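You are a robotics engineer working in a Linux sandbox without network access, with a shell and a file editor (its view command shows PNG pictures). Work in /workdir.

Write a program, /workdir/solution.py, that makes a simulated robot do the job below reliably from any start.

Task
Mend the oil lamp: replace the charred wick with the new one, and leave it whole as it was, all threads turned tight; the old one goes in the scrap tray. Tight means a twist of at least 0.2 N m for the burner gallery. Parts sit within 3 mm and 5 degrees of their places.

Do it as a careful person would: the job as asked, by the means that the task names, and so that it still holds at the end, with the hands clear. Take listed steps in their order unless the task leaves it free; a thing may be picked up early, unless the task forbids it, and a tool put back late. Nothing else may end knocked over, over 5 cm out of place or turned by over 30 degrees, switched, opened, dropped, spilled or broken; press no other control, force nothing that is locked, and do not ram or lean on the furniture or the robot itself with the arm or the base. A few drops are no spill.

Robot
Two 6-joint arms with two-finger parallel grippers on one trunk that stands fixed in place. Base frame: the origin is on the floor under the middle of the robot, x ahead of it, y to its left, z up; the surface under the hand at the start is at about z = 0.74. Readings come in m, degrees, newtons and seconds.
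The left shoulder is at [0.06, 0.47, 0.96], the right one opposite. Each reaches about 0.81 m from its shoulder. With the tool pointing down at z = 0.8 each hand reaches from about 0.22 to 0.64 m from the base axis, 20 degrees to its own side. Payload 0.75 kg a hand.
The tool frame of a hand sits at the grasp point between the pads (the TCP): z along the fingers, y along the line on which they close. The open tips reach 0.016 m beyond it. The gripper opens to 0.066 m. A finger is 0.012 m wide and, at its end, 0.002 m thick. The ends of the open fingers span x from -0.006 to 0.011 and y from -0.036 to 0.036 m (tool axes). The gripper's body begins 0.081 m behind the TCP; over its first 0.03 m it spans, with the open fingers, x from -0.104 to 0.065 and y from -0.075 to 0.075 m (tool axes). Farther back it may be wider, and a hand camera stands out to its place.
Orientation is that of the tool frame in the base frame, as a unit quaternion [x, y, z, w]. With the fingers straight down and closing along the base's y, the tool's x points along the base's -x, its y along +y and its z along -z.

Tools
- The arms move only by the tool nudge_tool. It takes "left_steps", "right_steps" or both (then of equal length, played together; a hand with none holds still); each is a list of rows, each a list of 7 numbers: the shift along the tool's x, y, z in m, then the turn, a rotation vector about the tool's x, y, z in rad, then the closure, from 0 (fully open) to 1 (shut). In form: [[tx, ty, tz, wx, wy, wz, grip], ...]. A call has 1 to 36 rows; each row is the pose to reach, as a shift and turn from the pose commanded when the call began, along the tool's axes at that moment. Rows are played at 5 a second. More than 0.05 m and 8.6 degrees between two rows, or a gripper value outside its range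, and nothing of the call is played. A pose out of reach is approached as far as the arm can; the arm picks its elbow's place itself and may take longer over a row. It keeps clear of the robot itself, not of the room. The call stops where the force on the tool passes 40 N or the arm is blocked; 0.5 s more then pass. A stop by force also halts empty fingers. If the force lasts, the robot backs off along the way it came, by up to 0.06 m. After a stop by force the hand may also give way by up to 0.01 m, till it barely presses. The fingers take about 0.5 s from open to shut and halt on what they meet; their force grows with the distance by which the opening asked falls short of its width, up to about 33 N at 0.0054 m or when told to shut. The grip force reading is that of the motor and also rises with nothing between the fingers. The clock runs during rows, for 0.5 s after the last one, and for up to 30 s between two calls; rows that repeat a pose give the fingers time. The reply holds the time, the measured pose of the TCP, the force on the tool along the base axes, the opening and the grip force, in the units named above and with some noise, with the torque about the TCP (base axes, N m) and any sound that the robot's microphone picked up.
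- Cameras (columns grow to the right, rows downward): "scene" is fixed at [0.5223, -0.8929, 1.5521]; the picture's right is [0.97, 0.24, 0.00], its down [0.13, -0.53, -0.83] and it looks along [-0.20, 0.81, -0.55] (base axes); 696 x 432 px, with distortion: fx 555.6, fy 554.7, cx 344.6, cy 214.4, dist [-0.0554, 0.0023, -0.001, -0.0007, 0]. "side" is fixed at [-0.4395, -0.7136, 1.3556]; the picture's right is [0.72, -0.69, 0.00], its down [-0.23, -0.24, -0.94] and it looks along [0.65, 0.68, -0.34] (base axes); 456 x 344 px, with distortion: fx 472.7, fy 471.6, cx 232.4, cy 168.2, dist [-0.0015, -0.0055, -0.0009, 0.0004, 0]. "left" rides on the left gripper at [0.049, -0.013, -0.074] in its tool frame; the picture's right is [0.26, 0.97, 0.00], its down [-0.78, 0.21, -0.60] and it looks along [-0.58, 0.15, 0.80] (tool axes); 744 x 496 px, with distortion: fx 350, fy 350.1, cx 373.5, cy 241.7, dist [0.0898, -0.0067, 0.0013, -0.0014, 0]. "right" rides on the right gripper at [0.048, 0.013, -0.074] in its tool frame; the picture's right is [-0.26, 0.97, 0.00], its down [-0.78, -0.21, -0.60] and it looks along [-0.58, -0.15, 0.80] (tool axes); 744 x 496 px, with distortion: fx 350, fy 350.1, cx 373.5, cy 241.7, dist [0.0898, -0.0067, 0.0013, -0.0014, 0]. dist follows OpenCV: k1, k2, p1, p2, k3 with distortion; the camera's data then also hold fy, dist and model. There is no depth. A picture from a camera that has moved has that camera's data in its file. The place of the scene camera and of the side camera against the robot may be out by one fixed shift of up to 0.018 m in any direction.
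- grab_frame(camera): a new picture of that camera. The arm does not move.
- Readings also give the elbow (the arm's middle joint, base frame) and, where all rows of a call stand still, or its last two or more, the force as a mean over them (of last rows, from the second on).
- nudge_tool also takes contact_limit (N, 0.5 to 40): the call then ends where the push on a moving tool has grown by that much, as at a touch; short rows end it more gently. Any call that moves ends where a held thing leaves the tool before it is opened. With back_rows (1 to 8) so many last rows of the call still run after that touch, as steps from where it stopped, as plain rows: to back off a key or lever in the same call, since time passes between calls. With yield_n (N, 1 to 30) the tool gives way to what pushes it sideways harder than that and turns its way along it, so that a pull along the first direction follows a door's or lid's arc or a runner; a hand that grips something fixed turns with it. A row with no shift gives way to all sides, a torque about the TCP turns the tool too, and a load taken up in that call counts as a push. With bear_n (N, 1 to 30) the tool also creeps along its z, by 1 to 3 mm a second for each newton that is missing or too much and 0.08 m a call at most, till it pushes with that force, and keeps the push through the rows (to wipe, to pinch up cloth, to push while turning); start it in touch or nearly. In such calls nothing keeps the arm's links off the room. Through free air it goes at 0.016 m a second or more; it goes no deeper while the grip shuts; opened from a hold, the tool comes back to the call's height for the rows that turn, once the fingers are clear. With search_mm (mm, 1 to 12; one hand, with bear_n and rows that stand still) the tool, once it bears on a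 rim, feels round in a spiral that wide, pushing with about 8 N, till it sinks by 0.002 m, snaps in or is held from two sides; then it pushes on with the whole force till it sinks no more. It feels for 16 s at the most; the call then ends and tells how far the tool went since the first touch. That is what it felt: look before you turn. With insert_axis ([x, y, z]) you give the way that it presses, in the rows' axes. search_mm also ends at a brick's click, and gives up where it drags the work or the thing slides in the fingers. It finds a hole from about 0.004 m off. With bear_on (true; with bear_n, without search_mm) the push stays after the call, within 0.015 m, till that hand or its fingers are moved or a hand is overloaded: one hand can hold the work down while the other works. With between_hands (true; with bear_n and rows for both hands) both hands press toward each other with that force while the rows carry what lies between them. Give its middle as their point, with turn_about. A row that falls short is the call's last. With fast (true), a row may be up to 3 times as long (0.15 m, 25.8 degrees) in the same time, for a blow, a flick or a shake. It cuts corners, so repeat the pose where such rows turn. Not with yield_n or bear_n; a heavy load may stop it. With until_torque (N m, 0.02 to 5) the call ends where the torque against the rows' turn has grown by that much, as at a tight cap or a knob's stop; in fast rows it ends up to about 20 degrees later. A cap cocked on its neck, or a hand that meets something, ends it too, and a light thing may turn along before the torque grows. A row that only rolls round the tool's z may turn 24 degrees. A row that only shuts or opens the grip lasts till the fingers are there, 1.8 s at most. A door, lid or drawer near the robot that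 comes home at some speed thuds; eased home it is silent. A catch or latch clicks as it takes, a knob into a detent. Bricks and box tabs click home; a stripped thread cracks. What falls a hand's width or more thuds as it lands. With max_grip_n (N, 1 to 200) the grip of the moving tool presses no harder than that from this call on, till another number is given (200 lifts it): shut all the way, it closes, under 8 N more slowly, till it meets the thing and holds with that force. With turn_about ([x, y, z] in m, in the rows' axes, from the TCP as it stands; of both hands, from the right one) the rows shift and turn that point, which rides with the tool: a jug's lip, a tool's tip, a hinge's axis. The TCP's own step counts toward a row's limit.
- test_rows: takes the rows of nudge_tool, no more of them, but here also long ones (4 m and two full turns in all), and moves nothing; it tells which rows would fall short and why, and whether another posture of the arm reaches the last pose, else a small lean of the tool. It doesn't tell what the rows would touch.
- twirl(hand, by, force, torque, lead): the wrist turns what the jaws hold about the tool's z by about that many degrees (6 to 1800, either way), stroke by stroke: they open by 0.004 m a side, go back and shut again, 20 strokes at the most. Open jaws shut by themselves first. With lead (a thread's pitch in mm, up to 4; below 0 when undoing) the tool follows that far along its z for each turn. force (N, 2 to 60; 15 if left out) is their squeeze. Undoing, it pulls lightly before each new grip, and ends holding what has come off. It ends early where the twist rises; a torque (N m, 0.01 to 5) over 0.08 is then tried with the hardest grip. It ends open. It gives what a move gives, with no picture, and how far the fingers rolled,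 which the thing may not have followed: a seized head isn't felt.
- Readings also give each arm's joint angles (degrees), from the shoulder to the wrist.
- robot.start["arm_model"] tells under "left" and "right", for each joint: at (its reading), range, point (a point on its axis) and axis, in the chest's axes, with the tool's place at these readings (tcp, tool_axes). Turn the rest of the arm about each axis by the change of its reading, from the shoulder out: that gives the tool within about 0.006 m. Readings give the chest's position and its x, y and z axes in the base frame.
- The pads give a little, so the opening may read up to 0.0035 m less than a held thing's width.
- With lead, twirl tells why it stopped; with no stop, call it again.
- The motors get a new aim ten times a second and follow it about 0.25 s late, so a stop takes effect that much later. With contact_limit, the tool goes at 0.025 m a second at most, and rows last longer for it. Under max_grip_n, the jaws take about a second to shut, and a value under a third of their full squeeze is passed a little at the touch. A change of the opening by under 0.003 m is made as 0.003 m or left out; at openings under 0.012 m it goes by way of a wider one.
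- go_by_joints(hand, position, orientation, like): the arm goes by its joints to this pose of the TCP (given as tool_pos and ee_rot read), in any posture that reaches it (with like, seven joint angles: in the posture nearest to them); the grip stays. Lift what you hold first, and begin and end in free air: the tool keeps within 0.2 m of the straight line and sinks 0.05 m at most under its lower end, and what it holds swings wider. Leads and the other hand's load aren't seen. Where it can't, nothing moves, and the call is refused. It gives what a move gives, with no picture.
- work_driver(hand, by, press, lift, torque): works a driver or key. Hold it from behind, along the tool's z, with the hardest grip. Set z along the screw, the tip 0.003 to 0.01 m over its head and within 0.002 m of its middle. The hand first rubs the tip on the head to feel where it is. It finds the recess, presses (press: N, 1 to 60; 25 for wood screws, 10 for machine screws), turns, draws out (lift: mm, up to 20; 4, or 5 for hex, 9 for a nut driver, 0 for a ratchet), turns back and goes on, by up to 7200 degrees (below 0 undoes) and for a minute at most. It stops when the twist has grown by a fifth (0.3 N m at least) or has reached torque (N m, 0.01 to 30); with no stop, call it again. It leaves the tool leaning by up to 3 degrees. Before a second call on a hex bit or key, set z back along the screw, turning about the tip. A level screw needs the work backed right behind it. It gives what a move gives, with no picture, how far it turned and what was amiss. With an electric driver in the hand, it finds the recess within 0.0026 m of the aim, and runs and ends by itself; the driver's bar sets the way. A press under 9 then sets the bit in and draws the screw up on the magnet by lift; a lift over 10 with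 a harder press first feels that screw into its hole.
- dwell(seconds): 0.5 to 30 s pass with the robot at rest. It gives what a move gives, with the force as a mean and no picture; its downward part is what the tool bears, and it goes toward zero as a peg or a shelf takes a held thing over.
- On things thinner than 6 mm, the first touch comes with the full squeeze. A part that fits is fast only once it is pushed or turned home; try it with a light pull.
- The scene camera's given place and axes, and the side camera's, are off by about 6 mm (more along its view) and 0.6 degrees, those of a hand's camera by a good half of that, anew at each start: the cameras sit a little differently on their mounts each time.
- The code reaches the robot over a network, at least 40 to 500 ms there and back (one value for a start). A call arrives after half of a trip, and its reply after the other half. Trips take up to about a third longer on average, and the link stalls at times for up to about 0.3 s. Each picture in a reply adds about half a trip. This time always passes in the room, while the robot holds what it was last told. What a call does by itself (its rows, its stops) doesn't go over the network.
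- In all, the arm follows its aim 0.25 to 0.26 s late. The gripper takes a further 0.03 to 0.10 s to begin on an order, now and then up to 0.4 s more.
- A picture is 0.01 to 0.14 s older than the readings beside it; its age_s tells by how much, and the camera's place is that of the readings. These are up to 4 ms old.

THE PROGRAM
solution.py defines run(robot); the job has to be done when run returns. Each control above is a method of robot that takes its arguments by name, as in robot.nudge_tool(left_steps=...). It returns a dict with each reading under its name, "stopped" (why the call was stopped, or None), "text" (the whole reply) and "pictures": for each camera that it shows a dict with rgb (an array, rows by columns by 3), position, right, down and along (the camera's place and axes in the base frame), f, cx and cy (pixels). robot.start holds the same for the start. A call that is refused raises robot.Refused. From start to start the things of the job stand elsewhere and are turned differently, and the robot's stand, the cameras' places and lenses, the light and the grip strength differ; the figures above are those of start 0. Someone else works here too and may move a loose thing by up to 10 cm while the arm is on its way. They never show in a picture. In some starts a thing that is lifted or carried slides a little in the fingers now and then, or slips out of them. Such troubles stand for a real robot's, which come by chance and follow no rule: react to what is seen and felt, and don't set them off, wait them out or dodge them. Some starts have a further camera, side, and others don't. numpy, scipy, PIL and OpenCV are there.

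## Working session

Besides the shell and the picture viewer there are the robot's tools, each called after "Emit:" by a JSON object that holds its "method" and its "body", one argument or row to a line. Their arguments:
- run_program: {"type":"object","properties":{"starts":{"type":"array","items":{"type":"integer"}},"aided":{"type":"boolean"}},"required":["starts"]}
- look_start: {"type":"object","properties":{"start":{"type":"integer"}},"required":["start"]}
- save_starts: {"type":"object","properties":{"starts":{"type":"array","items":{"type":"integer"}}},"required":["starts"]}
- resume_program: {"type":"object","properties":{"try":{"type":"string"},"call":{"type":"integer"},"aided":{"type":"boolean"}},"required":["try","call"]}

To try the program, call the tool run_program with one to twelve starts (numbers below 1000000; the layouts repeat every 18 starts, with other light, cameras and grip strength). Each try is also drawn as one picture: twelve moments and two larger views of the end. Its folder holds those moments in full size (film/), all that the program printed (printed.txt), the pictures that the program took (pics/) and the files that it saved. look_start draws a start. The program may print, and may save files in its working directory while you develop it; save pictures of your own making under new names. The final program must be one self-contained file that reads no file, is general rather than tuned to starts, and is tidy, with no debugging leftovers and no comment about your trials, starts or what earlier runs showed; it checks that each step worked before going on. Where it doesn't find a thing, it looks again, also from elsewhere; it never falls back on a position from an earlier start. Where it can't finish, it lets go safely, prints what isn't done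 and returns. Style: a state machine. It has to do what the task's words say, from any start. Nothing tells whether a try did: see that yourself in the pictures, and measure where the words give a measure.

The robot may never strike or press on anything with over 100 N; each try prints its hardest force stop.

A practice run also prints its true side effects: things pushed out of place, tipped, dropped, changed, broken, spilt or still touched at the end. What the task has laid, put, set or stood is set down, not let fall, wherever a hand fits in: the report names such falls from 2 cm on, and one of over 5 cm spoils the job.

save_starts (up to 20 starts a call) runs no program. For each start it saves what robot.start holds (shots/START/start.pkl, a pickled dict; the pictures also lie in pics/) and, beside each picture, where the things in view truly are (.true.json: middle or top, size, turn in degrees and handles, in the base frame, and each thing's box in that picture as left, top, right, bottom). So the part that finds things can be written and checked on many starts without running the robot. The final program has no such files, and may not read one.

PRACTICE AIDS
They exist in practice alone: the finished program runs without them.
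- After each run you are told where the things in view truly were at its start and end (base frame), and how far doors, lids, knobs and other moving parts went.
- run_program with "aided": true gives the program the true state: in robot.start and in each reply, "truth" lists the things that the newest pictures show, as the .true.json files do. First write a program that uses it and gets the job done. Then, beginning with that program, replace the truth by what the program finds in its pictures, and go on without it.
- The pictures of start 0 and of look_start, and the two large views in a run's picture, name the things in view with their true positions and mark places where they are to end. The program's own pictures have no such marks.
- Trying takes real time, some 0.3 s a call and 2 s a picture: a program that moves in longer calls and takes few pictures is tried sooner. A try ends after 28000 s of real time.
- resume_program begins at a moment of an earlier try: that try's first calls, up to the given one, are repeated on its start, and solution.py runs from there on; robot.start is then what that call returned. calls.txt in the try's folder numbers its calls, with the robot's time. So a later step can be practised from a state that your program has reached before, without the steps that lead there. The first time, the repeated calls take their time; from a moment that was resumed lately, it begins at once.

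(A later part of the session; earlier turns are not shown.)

View /workdir/pics/m_scene0.jpg

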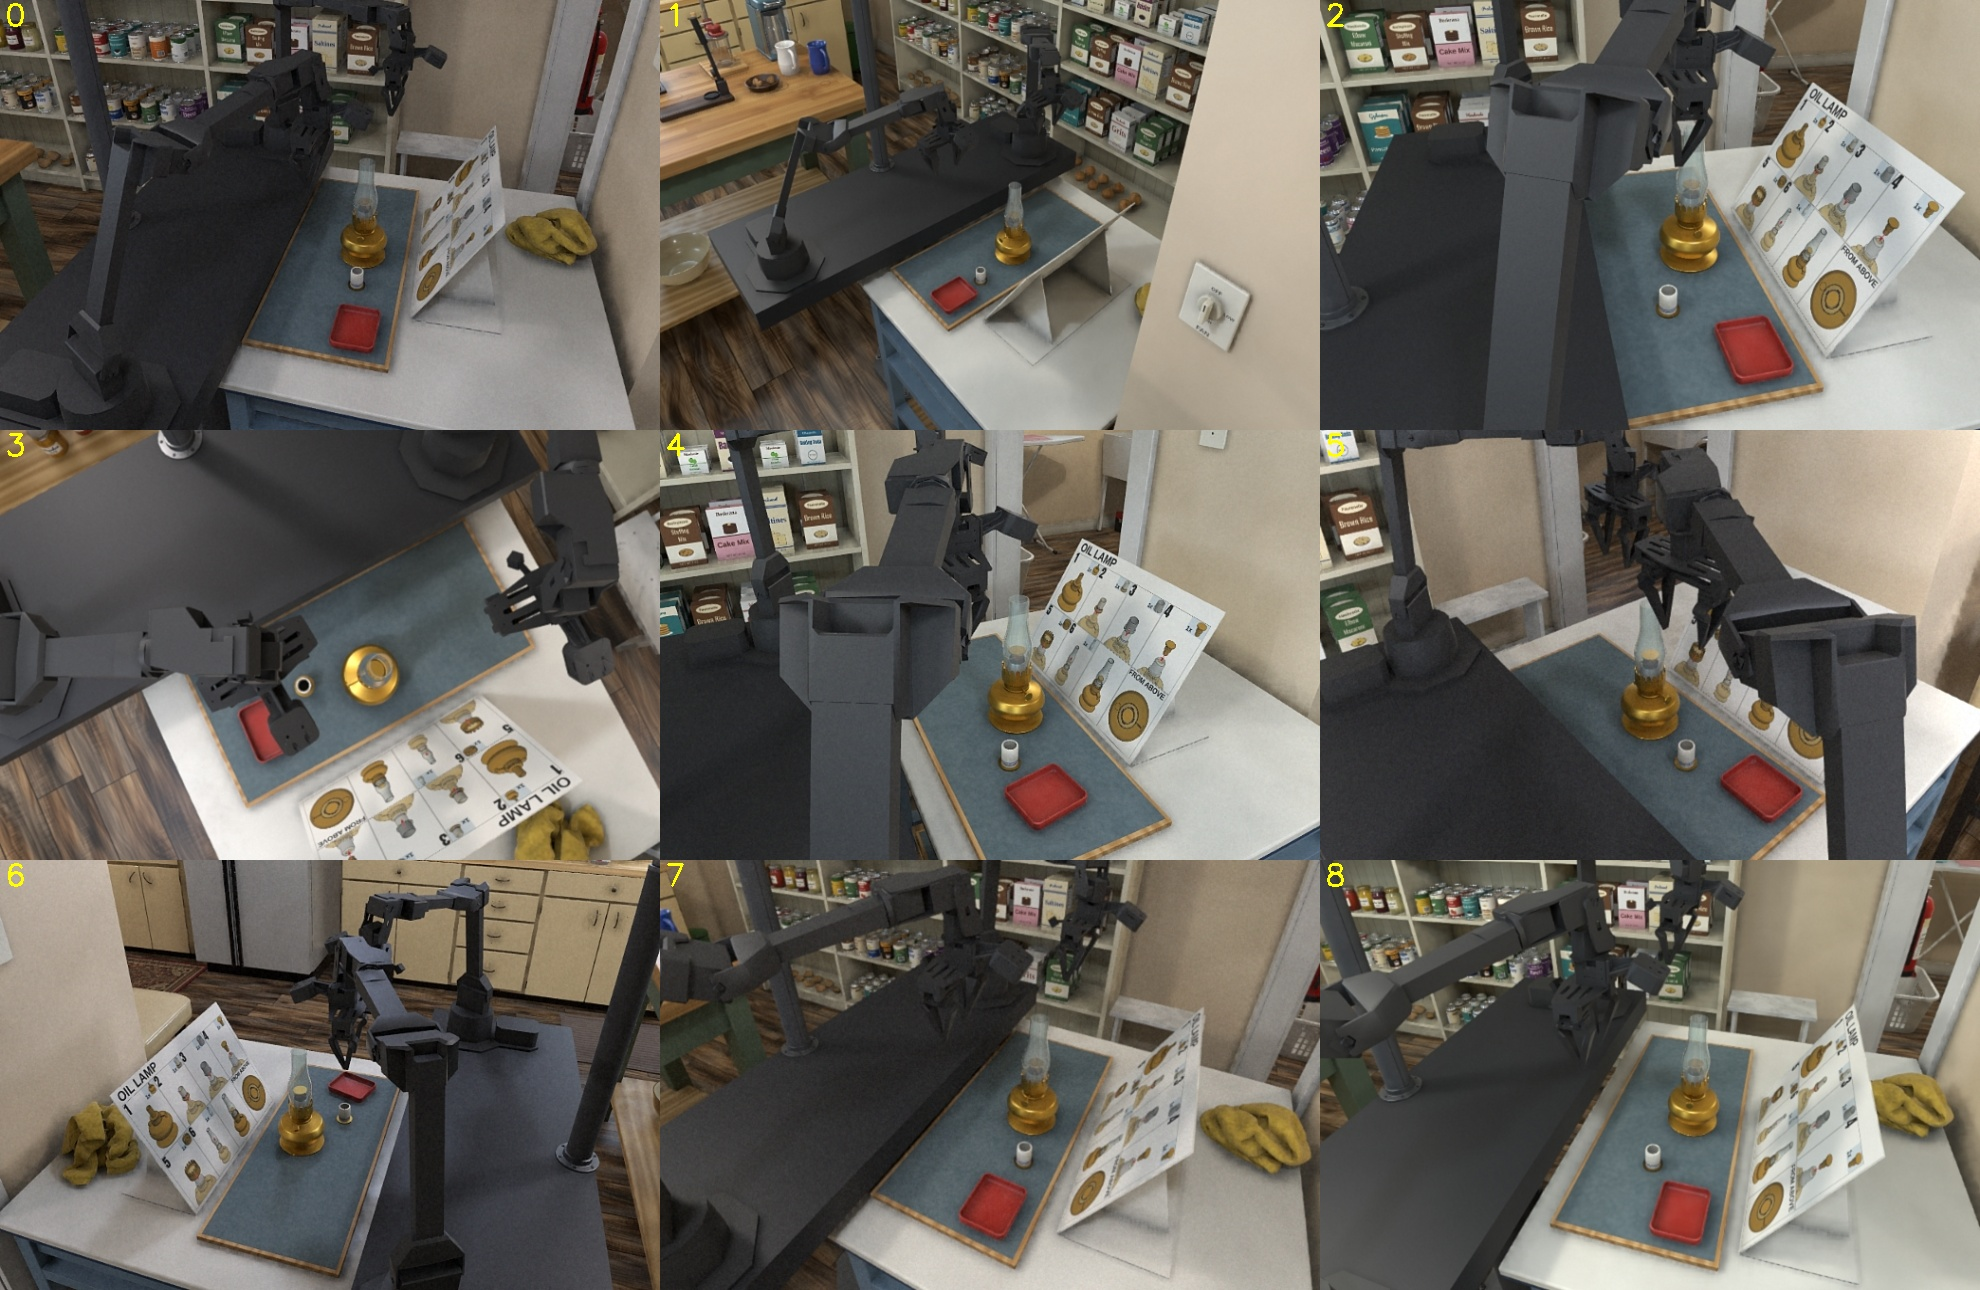

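View /workdir/pics/m_right0.jpg

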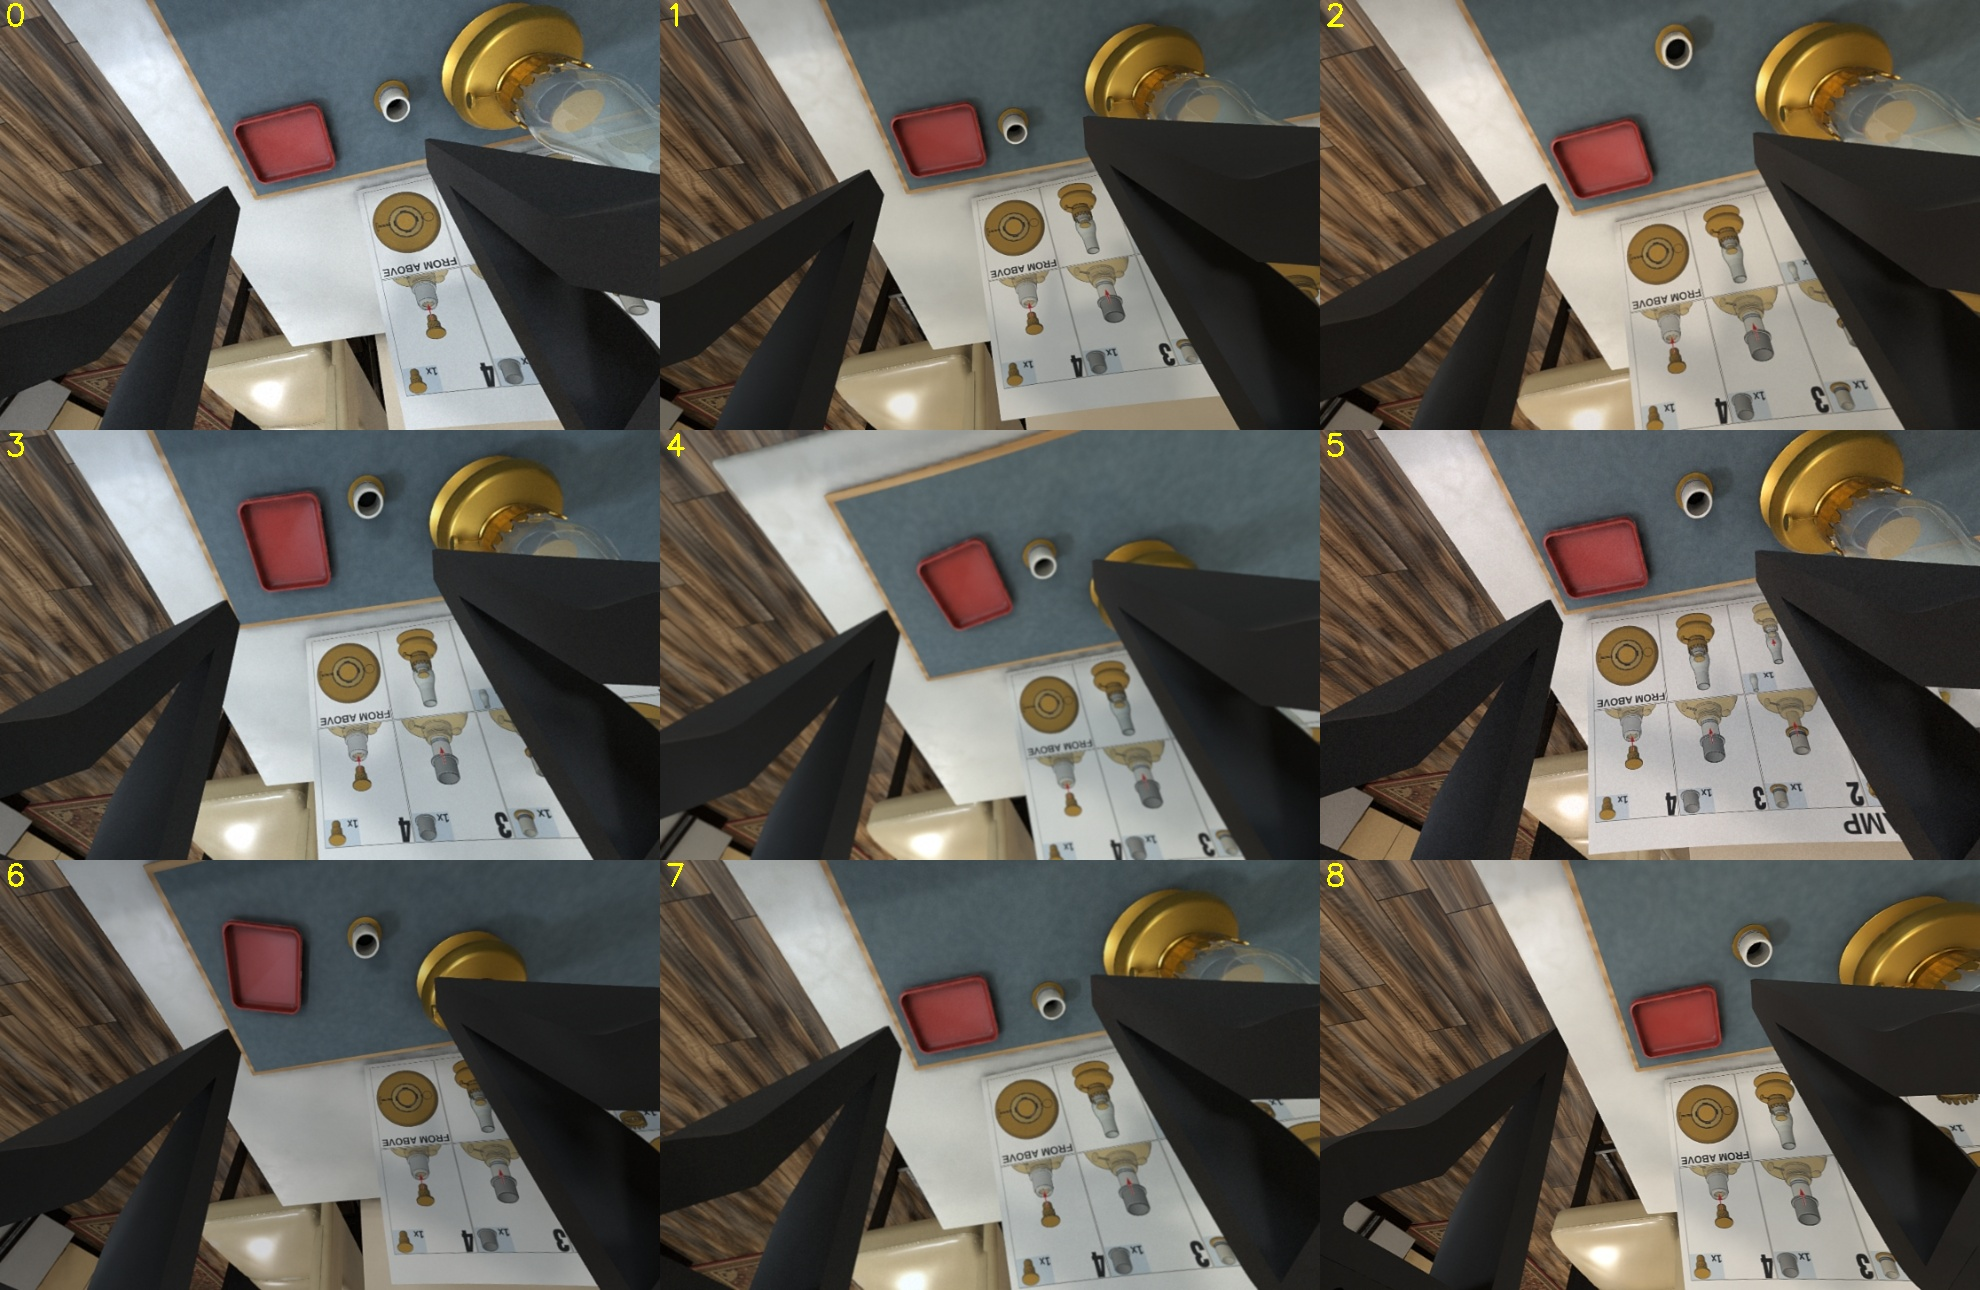

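```bash
cd /workdir; mkdir -p dev; cat > dev/base.py <<'E'
import numpy as np, pickle, cv2, time
from scipy.spatial.transform import Rotation as Rot
np.set_printoptions(precision=4, suppress=True, linewidth=160)
DOWN = np.diag([-1.0, 1.0, -1.0])
def rz(d): return Rot.from_euler('z', d, degrees=True).as_matrix()
def ry(d): return Rot.from_euler('y', d, degrees=True).as_matrix()
def rx(d): return Rot.from_euler('x', d, degrees=True).as_matrix()
def rv(R): return Rot.from_matrix(R).as_rotvec()
def mat(v): return Rot.from_rotvec(v).as_matrix()
class Arm:
    def __init__(s, robot, h):
        s.r=robot; s.h=h; s.last=robot.start; s.grip=0.0
        s.cp,s.cR=s.pose()
    def pose(s):
        return np.array(s.last[s.h+'_tool_pos']), Rot.from_quat(s.last[s.h+'_ee_rot']).as_matrix()
    def move(s,p,R,step=0.03,hold=1,**kw):
        p=np.array(p,float)
        while True:
            d=s.cR.T@(p-s.cp); w=rv(s.cR.T@R)
            n=max(1,int(np.ceil(max(np.linalg.norm(d)/step,np.degrees(np.linalg.norm(w))/8))))
            m=min(n,36-hold)
            rows=[[*(d*i/n),*(w*i/n),s.grip] for i in range(1,m+1)]
            rows+=[rows[-1]]*hold
            s.last=s.r.nudge_tool(**{s.h+'_steps':[[float(x) for x in r] for r in rows]},**kw)
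            s.cp=s.cp+s.cR@(d*m/n); s.cR=s.cR@mat(w*m/n)
            if m==n or s.last['stopped']: break
        mp,mR=s.pose()
        print(s.h,'t',s.last['time'],'cmd',s.cp,'err',mp-s.cp,np.degrees(rv(mR@s.cR.T)),'F',s.last[s.h+'_ft_force'],s.last[s.h+'_ft_torque'],s.last['stopped'],list(s.last.get('pictures',{})))
        return s.last
def truth(rep): return {t['name']:t for t in (rep['truth']['things'] if isinstance(rep['truth'],dict) else rep['truth'])}
E
cat > dev/e1.py <<'E'
def run(robot):
    T=truth(robot.start); print(T.keys())
    L=np.array(T['oil lamp']['centre']); 
    r=Arm(robot,'right'); l=Arm(robot,'left')
    log=[]
    def snap(a):
        f=robot.grab_frame(camera=a.h); log.append(f); return f
    rep=l.move([0.33,0.40,1.08],DOWN); print(rep['text']); print(rep.keys())
    r.move([0.36,-0.05,1.10],DOWN); 
    f=snap(r); print(f.keys()); print(f['text'])
    r.move([0.36,0.12,1.08],DOWN); snap(r)
    r.move([0.38,0.12,1.04],DOWN); snap(r)
    r.move([0.42,0.16,1.06],ry(-20)@DOWN); snap(r)
    r.move([0.42,0.0,1.06],ry(-20)@DOWN); snap(r)
    r.move([0.36,-0.0,1.0],rz(90)@DOWN); snap(r)
    r.move([0.36,-0.0,0.93],rz(90)@DOWN); snap(r)
    r.move([0.36,0.02,0.90],rz(90)@ry(-30)@DOWN); snap(r)
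    r.move([0.36,0.02,0.87],rz(90)@ry(-45)@DOWN); snap(r)
    pickle.dump(log,open('log.pkl','wb'))
E
cat dev/base.py dev/e1.py > solution.py
```

```text
(no output)
```

Emit:
{"method": "run_program", "body": {
  "starts": [0],
  "aided": true
}}

```text
start 0: the program ran to its end; ended at 19 s after 19 calls; force stops 0; side effects: none; picture: runs/002_start0/film.png
truly, at the start (base frame, m): new wick middle [0.366, 0.013, 0.772], turned 107.0 degrees; wick tube middle [0.36, 0.125, 0.862], turned -90.0 degrees; flame spreader middle [0.36, 0.125, 0.882], turned -90.0 degrees; lamp chimney middle [0.36, 0.125, 0.926], turned -90.0 degrees; burner gallery middle [0.36, 0.125, 0.856], turned -90.0 degrees; charred wick middle [0.36, 0.125, 0.864], turned -90.0 degrees; lamp scrap top [0.39, -0.125, 0.756], turned -90.0 degrees; oil lamp middle [0.36, 0.125, 0.816], turned -90.0 degrees; scrap tray middle [0.39, -0.125, 0.761], turned -90.0 degrees; leaflet middle [0.589, 0.157, 0.873], turned -89.0 degrees; parts board middle [0.32, 0.125, 0.746], turned -90.0 degrees
truly, at the end (base frame, m): new wick middle [0.366, 0.013, 0.772], turned 107.0 degrees; wick tube middle [0.36, 0.125, 0.862], turned -90.0 degrees; flame spreader middle [0.36, 0.125, 0.882], turned -90.0 degrees; lamp chimney middle [0.36, 0.125, 0.926], turned -90.0 degrees; burner gallery middle [0.36, 0.125, 0.856], turned -90.0 degrees; charred wick middle [0.36, 0.125, 0.864], turned -90.0 degrees; lamp scrap top [0.39, -0.125, 0.756], turned -90.0 degrees; scrap tray middle [0.39, -0.125, 0.761], turned -90.0 degrees; oil lamp middle [0.36, 0.125, 0.816], turned -90.0 degrees; parts board middle [0.32, 0.125, 0.746], turned -90.0 degrees; leaflet middle [0.589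, 0.157, 0.873], turned -89.0 degrees
 1.6
left_tool_pos: [0.3337, 0.3978, 1.0763]
left_ee_rot: [-0.002, 1.0, -0.001, -0.004]
left_ft_force: [3.3, -1.2, 1.1]
left_ft_torque: [-0.02, -0.07, 0.04]
left_finger_gap: 0.066
left_finger_force: 0.0
left_joint angles: [14.7, -14.1, 0.0, 102.1, 0.2, 92.4, 14.8]
left_elbow: [0.045, 0.4742, 1.265]
right_tool_pos: [0.2851, -0.0522, 1.0559]
right_ee_rot: [0.0, 1.0, -0.006, -0.002]
right_ft_force: [0.7, 1.1, 1.6]
right_ft_torque: [-0.03, 0.04, 0.01]
right_finger_gap: 0.066
right_finger_force: 0.1
right_joint angles: [61.7, 25.2, 0.0, 55.4, -0.1, 100.3, 61.7]
right_elbow: [0.1462, -0.3101, 1.2061]
left joints allow a turn about the tool's z of: [190.0, -160.0]
chest position: [-0.0, 0.0001, 0.96]
chest axes: [[1.0, 0.0, 0.0], [0.0, 1.0, 0.0], [0.0, 0.0, 1.0]]
dict_keys(['stopped', 'text', 'time', 'left_tool_pos', 'left_ee_rot', 'left_ft_force', 'left_ft_torque', 'left_finger_gap', 'left_finger_force', 'left_joint angles', 'left_elbow', 'right_tool_pos', 'right_ee_rot', 'right_ft_force', 'right_ft_torque', 'right_finger_gap', 'right_finger_force', 'right_joint angles', 'right_elbow', "left joints allow a turn about the tool's z of", 'chest position', 'chest axes', 'truth', 'pictures'])
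right t 3.0 cmd [ 0.36 -0.05  1.1 ] err [-0.0168 -0.001  -0.0031] [ 0.5729 -0.4584 -0.2292] F [-0.6, -0.3, -0.2] [-0.01, -0.02, -0.09] None []
dict_keys(['stopped', 'text', 'taken', 'truth', 'pictures'])
taken
right t 4.1 cmd [0.36 0.12 1.08] err [-0.0157 -0.1705  0.0128] [ 0.1146 -0.2292 -0.2292] F [1.2, 0.7, 0.3] [-0.1, 0.07, -0.02] None []
right t 5.7 cmd [0.38 0.12 1.04] err [-0.0166 -0.1668 -0.0054] [-1.6041  1.1458 -0.2292] F [4.4, 6.6, 1.8] [-0.09, 0.08, -0.01] None []
right t 7.0 cmd [0.42 0.16 1.06] err [-0.0331 -0.1877  0.0075] [ 0.8507  7.9398 -0.1995] F [-1.7, -4.8, -1.5] [0.1, -0.03, 0.01] None []
right t 9.5 cmd [ 0.42 -0.    1.06] err [-0.0304 -0.1836 -0.0073] [-0.339   8.8639 -0.0598] F [4.0, 5.1, 2.1] [-0.1, 0.04, -0.03] None []
right t 13.0 cmd [0.36 0.   1.  ] err [-0.0384 -0.187   0.017 ] [ 1.2968  6.9704 -0.3242] F [0.2, 0.6, 1.4] [0.03, -0.12, -0.02] None []
right t 14.8 cmd [0.36 0.   0.93] err [-0.0475 -0.1862  0.0181] [ 0.9732  7.2991 -0.2433] F [0.4, 0.1, 2.8] [-0.06, 0.07, 0.04] None []
right t 16.7 cmd [0.36 0.02 0.9 ] err [-0.0544 -0.1848  0.0061] [-0.231   8.6987  0.1463] F [4.1, 3.5, -0.9] [-0.05, 0.08, 0.03] None []
right t 18.3 cmd [0.36 0.02 0.87] err [-0.0559 -0.1831  0.0192] [1.0441 6.8935 0.3099] F [0.4, 1.0, 1.8] [-0.06, -0.05, 0.0] None []
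```

```bash
cd /workdir; ls -R runs/002_start0 | head -80; cat runs/002_start0/calls.txt | cut -c1-200; ls runs
```

```text
runs/002_start0:
calls.txt
film
film.png
log.pkl
pics
printed.txt
solution.py

runs/002_start0/film:
00_0s.png
01_0s.png
02_6s.png
03_6s.png
04_6s.png
05_13s.png
06_13s.png
07_18s.png
08_18s.png
09_18s.png
10_19s.png
11_19s.png

runs/002_start0/pics:
000_left.json
000_left.png
000_right.json
000_right.png
000_scene.json
000_scene.png
000_side.json
000_side.png
003_right.json
003_right.png
005_right.json
005_right.png
008_right.json
008_right.png
010_right.json
010_right.png
012_right.json
012_right.png
015_right.json
015_right.png
017_right.json
017_right.png
019_right.json
019_right.png
022_right.json
022_right.png
1 1.6 s nudge_tool
2 3.0 s nudge_tool
3 3.1 s grab_frame
4 4.1 s nudge_tool
5 4.3 s grab_frame
6 5.7 s nudge_tool
7 5.8 s grab_frame
8 7.0 s nudge_tool
9 7.1 s grab_frame
10 9.5 s nudge_tool
11 9.6 s grab_frame
12 13.0 s nudge_tool
13 13.2 s grab_frame
14 14.8 s nudge_tool
15 15.0 s grab_frame
16 16.7 s nudge_tool
17 16.9 s grab_frame
18 18.3 s nudge_tool
19 18.4 s grab_frame
002_start0
```

View /workdir/runs/002_start0/film.png

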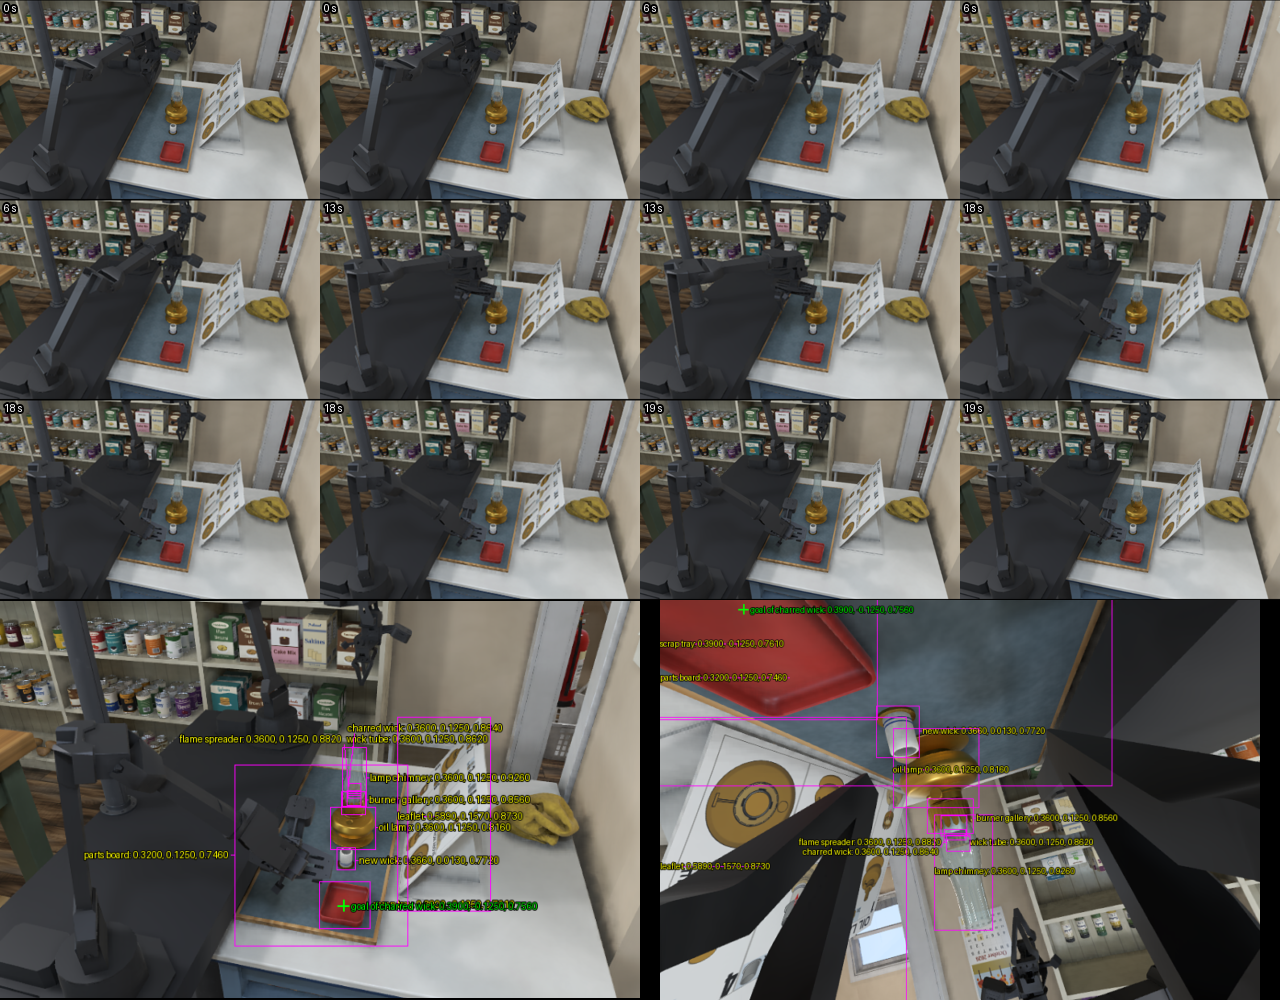

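```bash
cd /workdir; cat >> dev/base.py <<'E'
class Kin:
    def __init__(s, start, h):
        m=start['arm_model'][h]; s.idx=[i for i,a in enumerate(m['axis']) if np.linalg.norm(a)>0.5]
        s.at=np.array(m['at'])[s.idx]; s.ax=np.array(m['axis'])[s.idx]; s.ax/=np.linalg.norm(s.ax,axis=1)[:,None]
        c=np.array(start['chest position']); s.pt=np.array(m['point'])[s.idx]+c; s.rng=np.array(m['range'])[s.idx]
        s.p0=np.array(m['tcp'])+c; s.R0=Rot.from_matrix(np.array(m['tool_axes']).T).as_matrix()
    def fk(s,q):
        R=np.eye(3); t=np.zeros(3); ax=[]; pt=[]
        for a,p,d in zip(s.ax,s.pt,np.radians(q-s.at)):
            ax.append(R@a); pt.append(R@p+t)
            Q=mat(a*d); t=t+R@(p-Q@p); R=R@Q
        p=R@s.p0+t; ax=np.array(ax)
        J=np.vstack([np.cross(ax,p-np.array(pt)).T,ax.T])
        return p,R@s.R0,J
    def ik(s,p,R,q):
        q=np.array(q,float)
        for _ in range(60):
            fp,fR,J=s.fk(q); e=np.r_[p-fp,0.2*rv(R@fR.T)]; J=J*np.array([1,1,1,.2,.2,.2])[:,None]
            if np.linalg.norm(e)<1e-5: break
            d=np.degrees(J.T@np.linalg.solve(J@J.T+1e-5*np.eye(6),e)); d*=min(1,15/np.abs(d).max())
            q=np.clip(q+d,s.rng[:,0],s.rng[:,1])
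        return q,np.linalg.norm(e)
E
cat > /tmp/t.py <<'E'
exec(open('dev/base.py').read())
st=pickle.load(open('shots/0/start.pkl','rb'))
k=Kin(st,'left')
print(k.fk(np.array([14.7, -14.1, 102.1, 0.2, 92.4, 14.8]))[:2], Rot.from_quat([-0.002, 1.0, -0.001, -0.004]).as_matrix())
for L in [(0.36,0.125),(0.46,0.125),(0.41,0.025),(0.41,0.175),(0.41,0.075)]:
    az=np.degrees(np.arctan2(L[1]-0.47,L[0]-0.06))
    for z in (0.86,0.92,0.98,1.04):
        out=[]
        for tilt in (0,20,40,60,90):
            q,e=k.ik(np.array([*L,z]),rz(az)@ry(-tilt)@DOWN,k.at); out.append('%d: %s'%(tilt,np.round(q[[1,2,4]]) if e<1e-3 else 'X%.3f'%e))
        print(L,z,out)
E
python3 /tmp/t.py
```

```text
(array([0.3337, 0.3976, 1.0762]), array([[-1.    , -0.0024, -0.0069],
       [-0.0024,  1.    , -0.0015],
       [ 0.0069, -0.0015, -1.    ]])) [[-1.    -0.004 -0.008]
 [-0.004  1.    -0.002]
 [ 0.008 -0.002 -1.   ]]
(0.36, 0.125) 0.86 ['0: [28. 90. 62.]', '20: [ 18. 109.  33.]', '40: [ 14. 124.   2.]', '60: [ 18. 135. -33.]', '90: [ 38. 137. -85.]']
(0.36, 0.125) 0.92 ['0: [23. 85. 72.]', '20: [ 12. 104.  44.]', '40: [  6. 121.  13.]', '60: [  7. 134. -20.]', '90: [ 24. 140. -74.]']
(0.36, 0.125) 0.98 ['0: [20. 77. 82.]', '20: [ 8. 98. 54.]', '40: [ -0. 116.  25.]', '60: [ -3. 130.  -7.]', '90: [ 11. 141. -61.]']
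(0.36, 0.125) 1.04 ['0: [20. 67. 93.]', '20: [ 6. 89. 65.]', '40: [ -4. 108.  36.]', '60: [ -9. 124.   5.]', '90: [ -1. 138. -47.]']
(0.46, 0.125) 0.86 ['0: [41. 66. 73.]', '20: [29. 90. 41.]', '40: [ 24. 108.   9.]', '60: [ 25. 119. -25.]', '90: [ 41. 122. -73.]']
(0.46, 0.125) 0.92 ['0: [38. 60. 82.]', '20: [24. 85. 50.]', '40: [ 17. 105.  19.]', '60: [ 16. 118. -15.]', '90: [ 30. 125. -65.]']
(0.46, 0.125) 0.98 ['0: [37. 50. 93.]', '20: [21. 78. 60.]', '40: [12. 99. 29.]', '60: [  9. 115.  -4.]', '90: [ 19. 125. -54.]']
(0.46, 0.125) 1.04 ['0: [ 42.  30. 108.]', '20: [20. 68. 71.]', '40: [ 9. 92. 40.]', '60: [  4. 109.   7.]', '90: [ 10. 123. -43.]']
(0.41, 0.025) 0.86 ['0: [51. 48. 81.]', '20: [36. 78. 46.]', '40: [29. 98. 13.]', '60: [ 30. 110. -20.]', '90: [ 44. 114. -67.]']
(0.41, 0.025) 0.92 ['0: [49. 39. 92.]', '20: [32. 73. 55.]', '40: [23. 95. 22.]', '60: [ 22. 109. -11.]', '90: [ 33. 116. -59.]']
(0.41, 0.025) 0.98 ['0: X0.002', '20: [29. 65. 65.]', '40: [19. 89. 32.]', '60: [ 15. 106.  -1.]', '90: [ 24. 117. -50.]']
(0.41, 0.025) 1.04 ['0: X0.026', '20: [30. 53. 77.]', '40: [16. 81. 43.]', '60: [ 10. 100.  10.]', '90: [ 15. 115. -40.]']
(0.41, 0.175) 0.86 ['0: [28. 90. 63.]', '20: [ 18. 109.  33.]', '40: [ 14. 124.   2.]', '60: [ 18. 135. -33.]', '90: [ 38. 137. -85.]']
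(0.41, 0.175) 0.92 ['0: [23. 85. 72.]', '20: [ 12. 104.  44.]', '40: [  6. 121.  13.]', '60: [  7. 134. -20.]', '90: [ 24. 140. -74.]']
(0.41, 0.175) 0.98 ['0: [20. 77. 82.]', '20: [ 8. 98. 54.]', '40: [ -0. 115.  25.]', '60: [ -2. 130.  -7.]', '90: [ 11. 141. -61.]']
(0.41, 0.175) 1.04 ['0: [20. 67. 93.]', '20: [ 6. 89. 65.]', '40: [ -4. 108.  36.]', '60: [ -9. 124.   5.]', '90: [ -1. 138. -47.]']
(0.41, 0.075) 0.86 ['0: [41. 66. 73.]', '20: [29. 90. 41.]', '40: [ 24. 108.   9.]', '60: [ 25. 120. -25.]', '90: [ 41. 122. -73.]']
(0.41, 0.075) 0.92 ['0: [38. 60. 82.]', '20: [24. 86. 50.]', '40: [ 17. 105.  19.]', '60: [ 16. 118. -15.]', '90: [ 30. 125. -65.]']
(0.41, 0.075) 0.98 ['0: [37. 50. 93.]', '20: [21. 79. 60.]', '40: [12. 99. 29.]', '60: [  9. 115.  -4.]', '90: [ 19. 125. -54.]']
(0.41, 0.075) 1.04 ['0: [ 41.  30. 108.]', '20: [20. 68. 71.]', '40: [ 9. 92. 40.]', '60: [  4. 109.   7.]', '90: [ 10. 123. -43.]']
```

```bash
cd /workdir; cat > dev/e1.py <<'E'
def run(robot):
    T=truth(robot.start)
    L=np.array(T['oil lamp']['centre']); L[2]=0
    l=Arm(robot,'left'); k=Kin(robot.start,'left')
    log=[]
    def snap(a):
        f=robot.grab_frame(camera=a.h); log.append((a.last,f)); return f
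    def go(p,R):
        q,e=k.ik(np.array(p),R,k.at); assert e<1e-3,(p,e)
        l.move(p,R,hold=2); snap(l)
    go([0.40,0.22,1.06],ry(-30)@DOWN)
    go([0.44,0.22,1.0],ry(-25)@DOWN)
    go([0.45,0.24,0.93],ry(-25)@DOWN)
    go([0.40,0.25,1.04],ry(-25)@DOWN)
    go([0.40,0.11,1.07],rz(-20)@ry(-25)@DOWN)
    go([0.44,0.06,1.03],rz(-20)@ry(-35)@DOWN)
    go([0.40,0.11,1.07],rz(-20)@ry(-25)@DOWN)
    az=np.degrees(np.arctan2(L[1]-0.47,L[0]-0.06)); f=rz(az)[:,0]; Z=np.array([0,0,1.])
    go(L-0.10*f+1.05*Z,rz(az)@DOWN)
    go(L-0.10*f+0.98*Z,rz(az)@DOWN)
    go(L-0.07*f+0.97*Z,rz(az)@ry(-45)@DOWN)
    go(L-0.07*f+0.92*Z,rz(az)@ry(-45)@DOWN)
    go(L-0.07*f+0.88*Z,rz(az)@ry(-45)@DOWN)
    go(L-0.07*f+0.88*Z,rz(az)@ry(-20)@DOWN)
    pickle.dump(log,open('log.pkl','wb'))
E
cat dev/base.py dev/e1.py > solution.py
```

```text
(no output)
```

Emit:
{"method": "run_program", "body": {
  "starts": [0],
  "aided": true
}}

```text
start 0: the program ran to its end; ended at 28 s after 26 calls; force stops 0; side effects: none; picture: runs/003_start0/film.png
truly, at the start (base frame, m): new wick middle [0.366, 0.013, 0.772], turned 107.0 degrees; wick tube middle [0.36, 0.125, 0.862], turned -90.0 degrees; flame spreader middle [0.36, 0.125, 0.882], turned -90.0 degrees; lamp chimney middle [0.36, 0.125, 0.926], turned -90.0 degrees; burner gallery middle [0.36, 0.125, 0.856], turned -90.0 degrees; charred wick middle [0.36, 0.125, 0.864], turned -90.0 degrees; lamp scrap top [0.39, -0.125, 0.756], turned -90.0 degrees; oil lamp middle [0.36, 0.125, 0.816], turned -90.0 degrees; scrap tray middle [0.39, -0.125, 0.761], turned -90.0 degrees; leaflet middle [0.589, 0.157, 0.873], turned -89.0 degrees; parts board middle [0.32, 0.125, 0.746], turned -90.0 degrees
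truly, at the end (base frame, m): new wick middle [0.366, 0.013, 0.772], turned 107.0 degrees; wick tube middle [0.36, 0.125, 0.862], turned -90.0 degrees; flame spreader middle [0.36, 0.125, 0.882], turned -90.0 degrees; lamp chimney middle [0.36, 0.125, 0.926], turned -90.0 degrees; burner gallery middle [0.36, 0.125, 0.856], turned -90.0 degrees; charred wick middle [0.36, 0.125, 0.864], turned -90.0 degrees; lamp scrap top [0.39, -0.125, 0.756], turned -90.0 degrees; oil lamp middle [0.36, 0.125, 0.816], turned -90.0 degrees; parts board middle [0.32, 0.125, 0.746], turned -90.0 degrees; leaflet middle [0.589, 0.157, 0.873], turned -89.0 degrees; scrap tray middle [0.39, -0.125, 0.761], turned -90.0 degrees
left t 1.8 cmd [0.4  0.22 1.06] err [ 0.0017 -0.0021 -0.0071] [0.6643 1.0379 0.178 ] F [2.6, -3.2, 0.9] [0.06, 0.1, 0.08] None []
left t 3.8 cmd [0.44 0.22 1.  ] err [-0.0031  0.001   0.0008] [0.199  0.0419 0.1615] F [-5.5, 2.2, -0.5] [0.1, 0.06, 0.04] None []
left t 5.7 cmd [0.45 0.24 0.93] err [-0.0003 -0.0021  0.0069] [-0.3356 -0.6542 -0.0744] F [-0.1, -0.3, 1.4] [0.04, 0.07, 0.06] None []
left t 8.1 cmd [0.4  0.25 1.04] err [-0.0006  0.0003 -0.0129] [1.1191 1.0987 0.2481] F [1.0, 0.1, -2.2] [-0.06, -0.09, -0.01] None []
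left t 10.5 cmd [0.4  0.11 1.07] err [-0.0008  0.0016  0.001 ] [ 0.1481 -0.2478 -0.0139] F [-3.8, 4.0, -2.4] [-0.05, -0.06, -0.01] None []
left t 12.4 cmd [0.44 0.06 1.03] err [-0.0015  0.0031 -0.0003] [0.7422 0.0223 0.0693] F [-3.5, 5.9, -1.3] [0.08, 0.1, 0.07] None []
left t 14.3 cmd [0.4  0.11 1.07] err [ 0.0017 -0.0053 -0.0119] [1.1076 0.5421 0.0513] F [2.4, -4.8, 0.6] [-0.03, -0.06, 0.01] None []
left t 16.8 cmd [0.2944 0.2005 1.05  ] err [ 0.0023 -0.0031 -0.0059] [0.9672 0.1888 0.2168] F [3.6, -3.9, 1.0] [-0.05, -0.1, 0.01] None []
left t 18.8 cmd [0.2944 0.2005 0.98  ] err [ 0.0007 -0.0008  0.006 ] [-0.2757 -0.8815  0.2168] F [0.4, -0.1, 1.7] [0.08, 0.01, 0.01] None []
left t 21.3 cmd [0.3141 0.1778 0.97  ] err [ 0.0003 -0.0013 -0.005 ] [ 0.8521  0.5159 -0.309 ] F [2.5, -4.2, -1.0] [0.1, 0.08, -0.02] None []
left t 23.1 cmd [0.3141 0.1778 0.92  ] err [ 0.0006 -0.0022  0.0068] [-0.5115 -0.7326 -0.3204] F [1.3, -1.0, 1.8] [0.11, 0.07, 0.02] None []
left t 25.0 cmd [0.3141 0.1778 0.88  ] err [ 0.0022 -0.0011  0.0069] [-0.4732 -0.5862  0.0341] F [0.7, -0.4, 2.5] [0.09, 0.05, -0.01] None []
left t 27.2 cmd [0.3141 0.1778 0.88  ] err [-0.0013  0.002   0.0026] [-0.0344 -0.3798 -0.0817] F [-4.1, 3.0, -0.7] [-0.11, -0.08, -0.01] None []
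```

```bash
cd /workdir; cat > dev/mont.py <<'E'
import cv2,sys,glob,numpy as np,os
# usage: mont.py run cam cols scale rot [indices...]
run,cam,cols,sc,rot=sys.argv[1],sys.argv[2],int(sys.argv[3]),float(sys.argv[4]),int(sys.argv[5])
fs=sorted(glob.glob(f'runs/{run}*/pics/*_{cam}.png'),key=lambda f:int(os.path.basename(f).split('_')[0]))
if len(sys.argv)>6: fs=[fs[int(i)] for i in sys.argv[6:]]
ims=[]
for f in fs:
    im=cv2.imread(f)
    if rot: im=im[::-1,::-1].copy()
    im=cv2.resize(im,None,fx=sc,fy=sc,interpolation=cv2.INTER_AREA if sc<1 else cv2.INTER_CUBIC); cv2.putText(im,os.path.basename(f)[:-4],(5,20),0,0.6,(0,255,255),2); ims.append(im)
while len(ims)%cols: ims.append(ims[0]*0)
cv2.imwrite('pics/m.jpg',np.vstack([np.hstack(ims[i:i+cols]) for i in range(0,len(ims),cols)]),[1,92])
print(len(fs))
E
python3 dev/mont.py 003 left 2 1 1 1 2 5 6; cp pics/m.jpg pics/m1.jpg;  python3 dev/mont.py 003 left 2 1 1 8 9 10 11 12 13
```

```text
4
6
```

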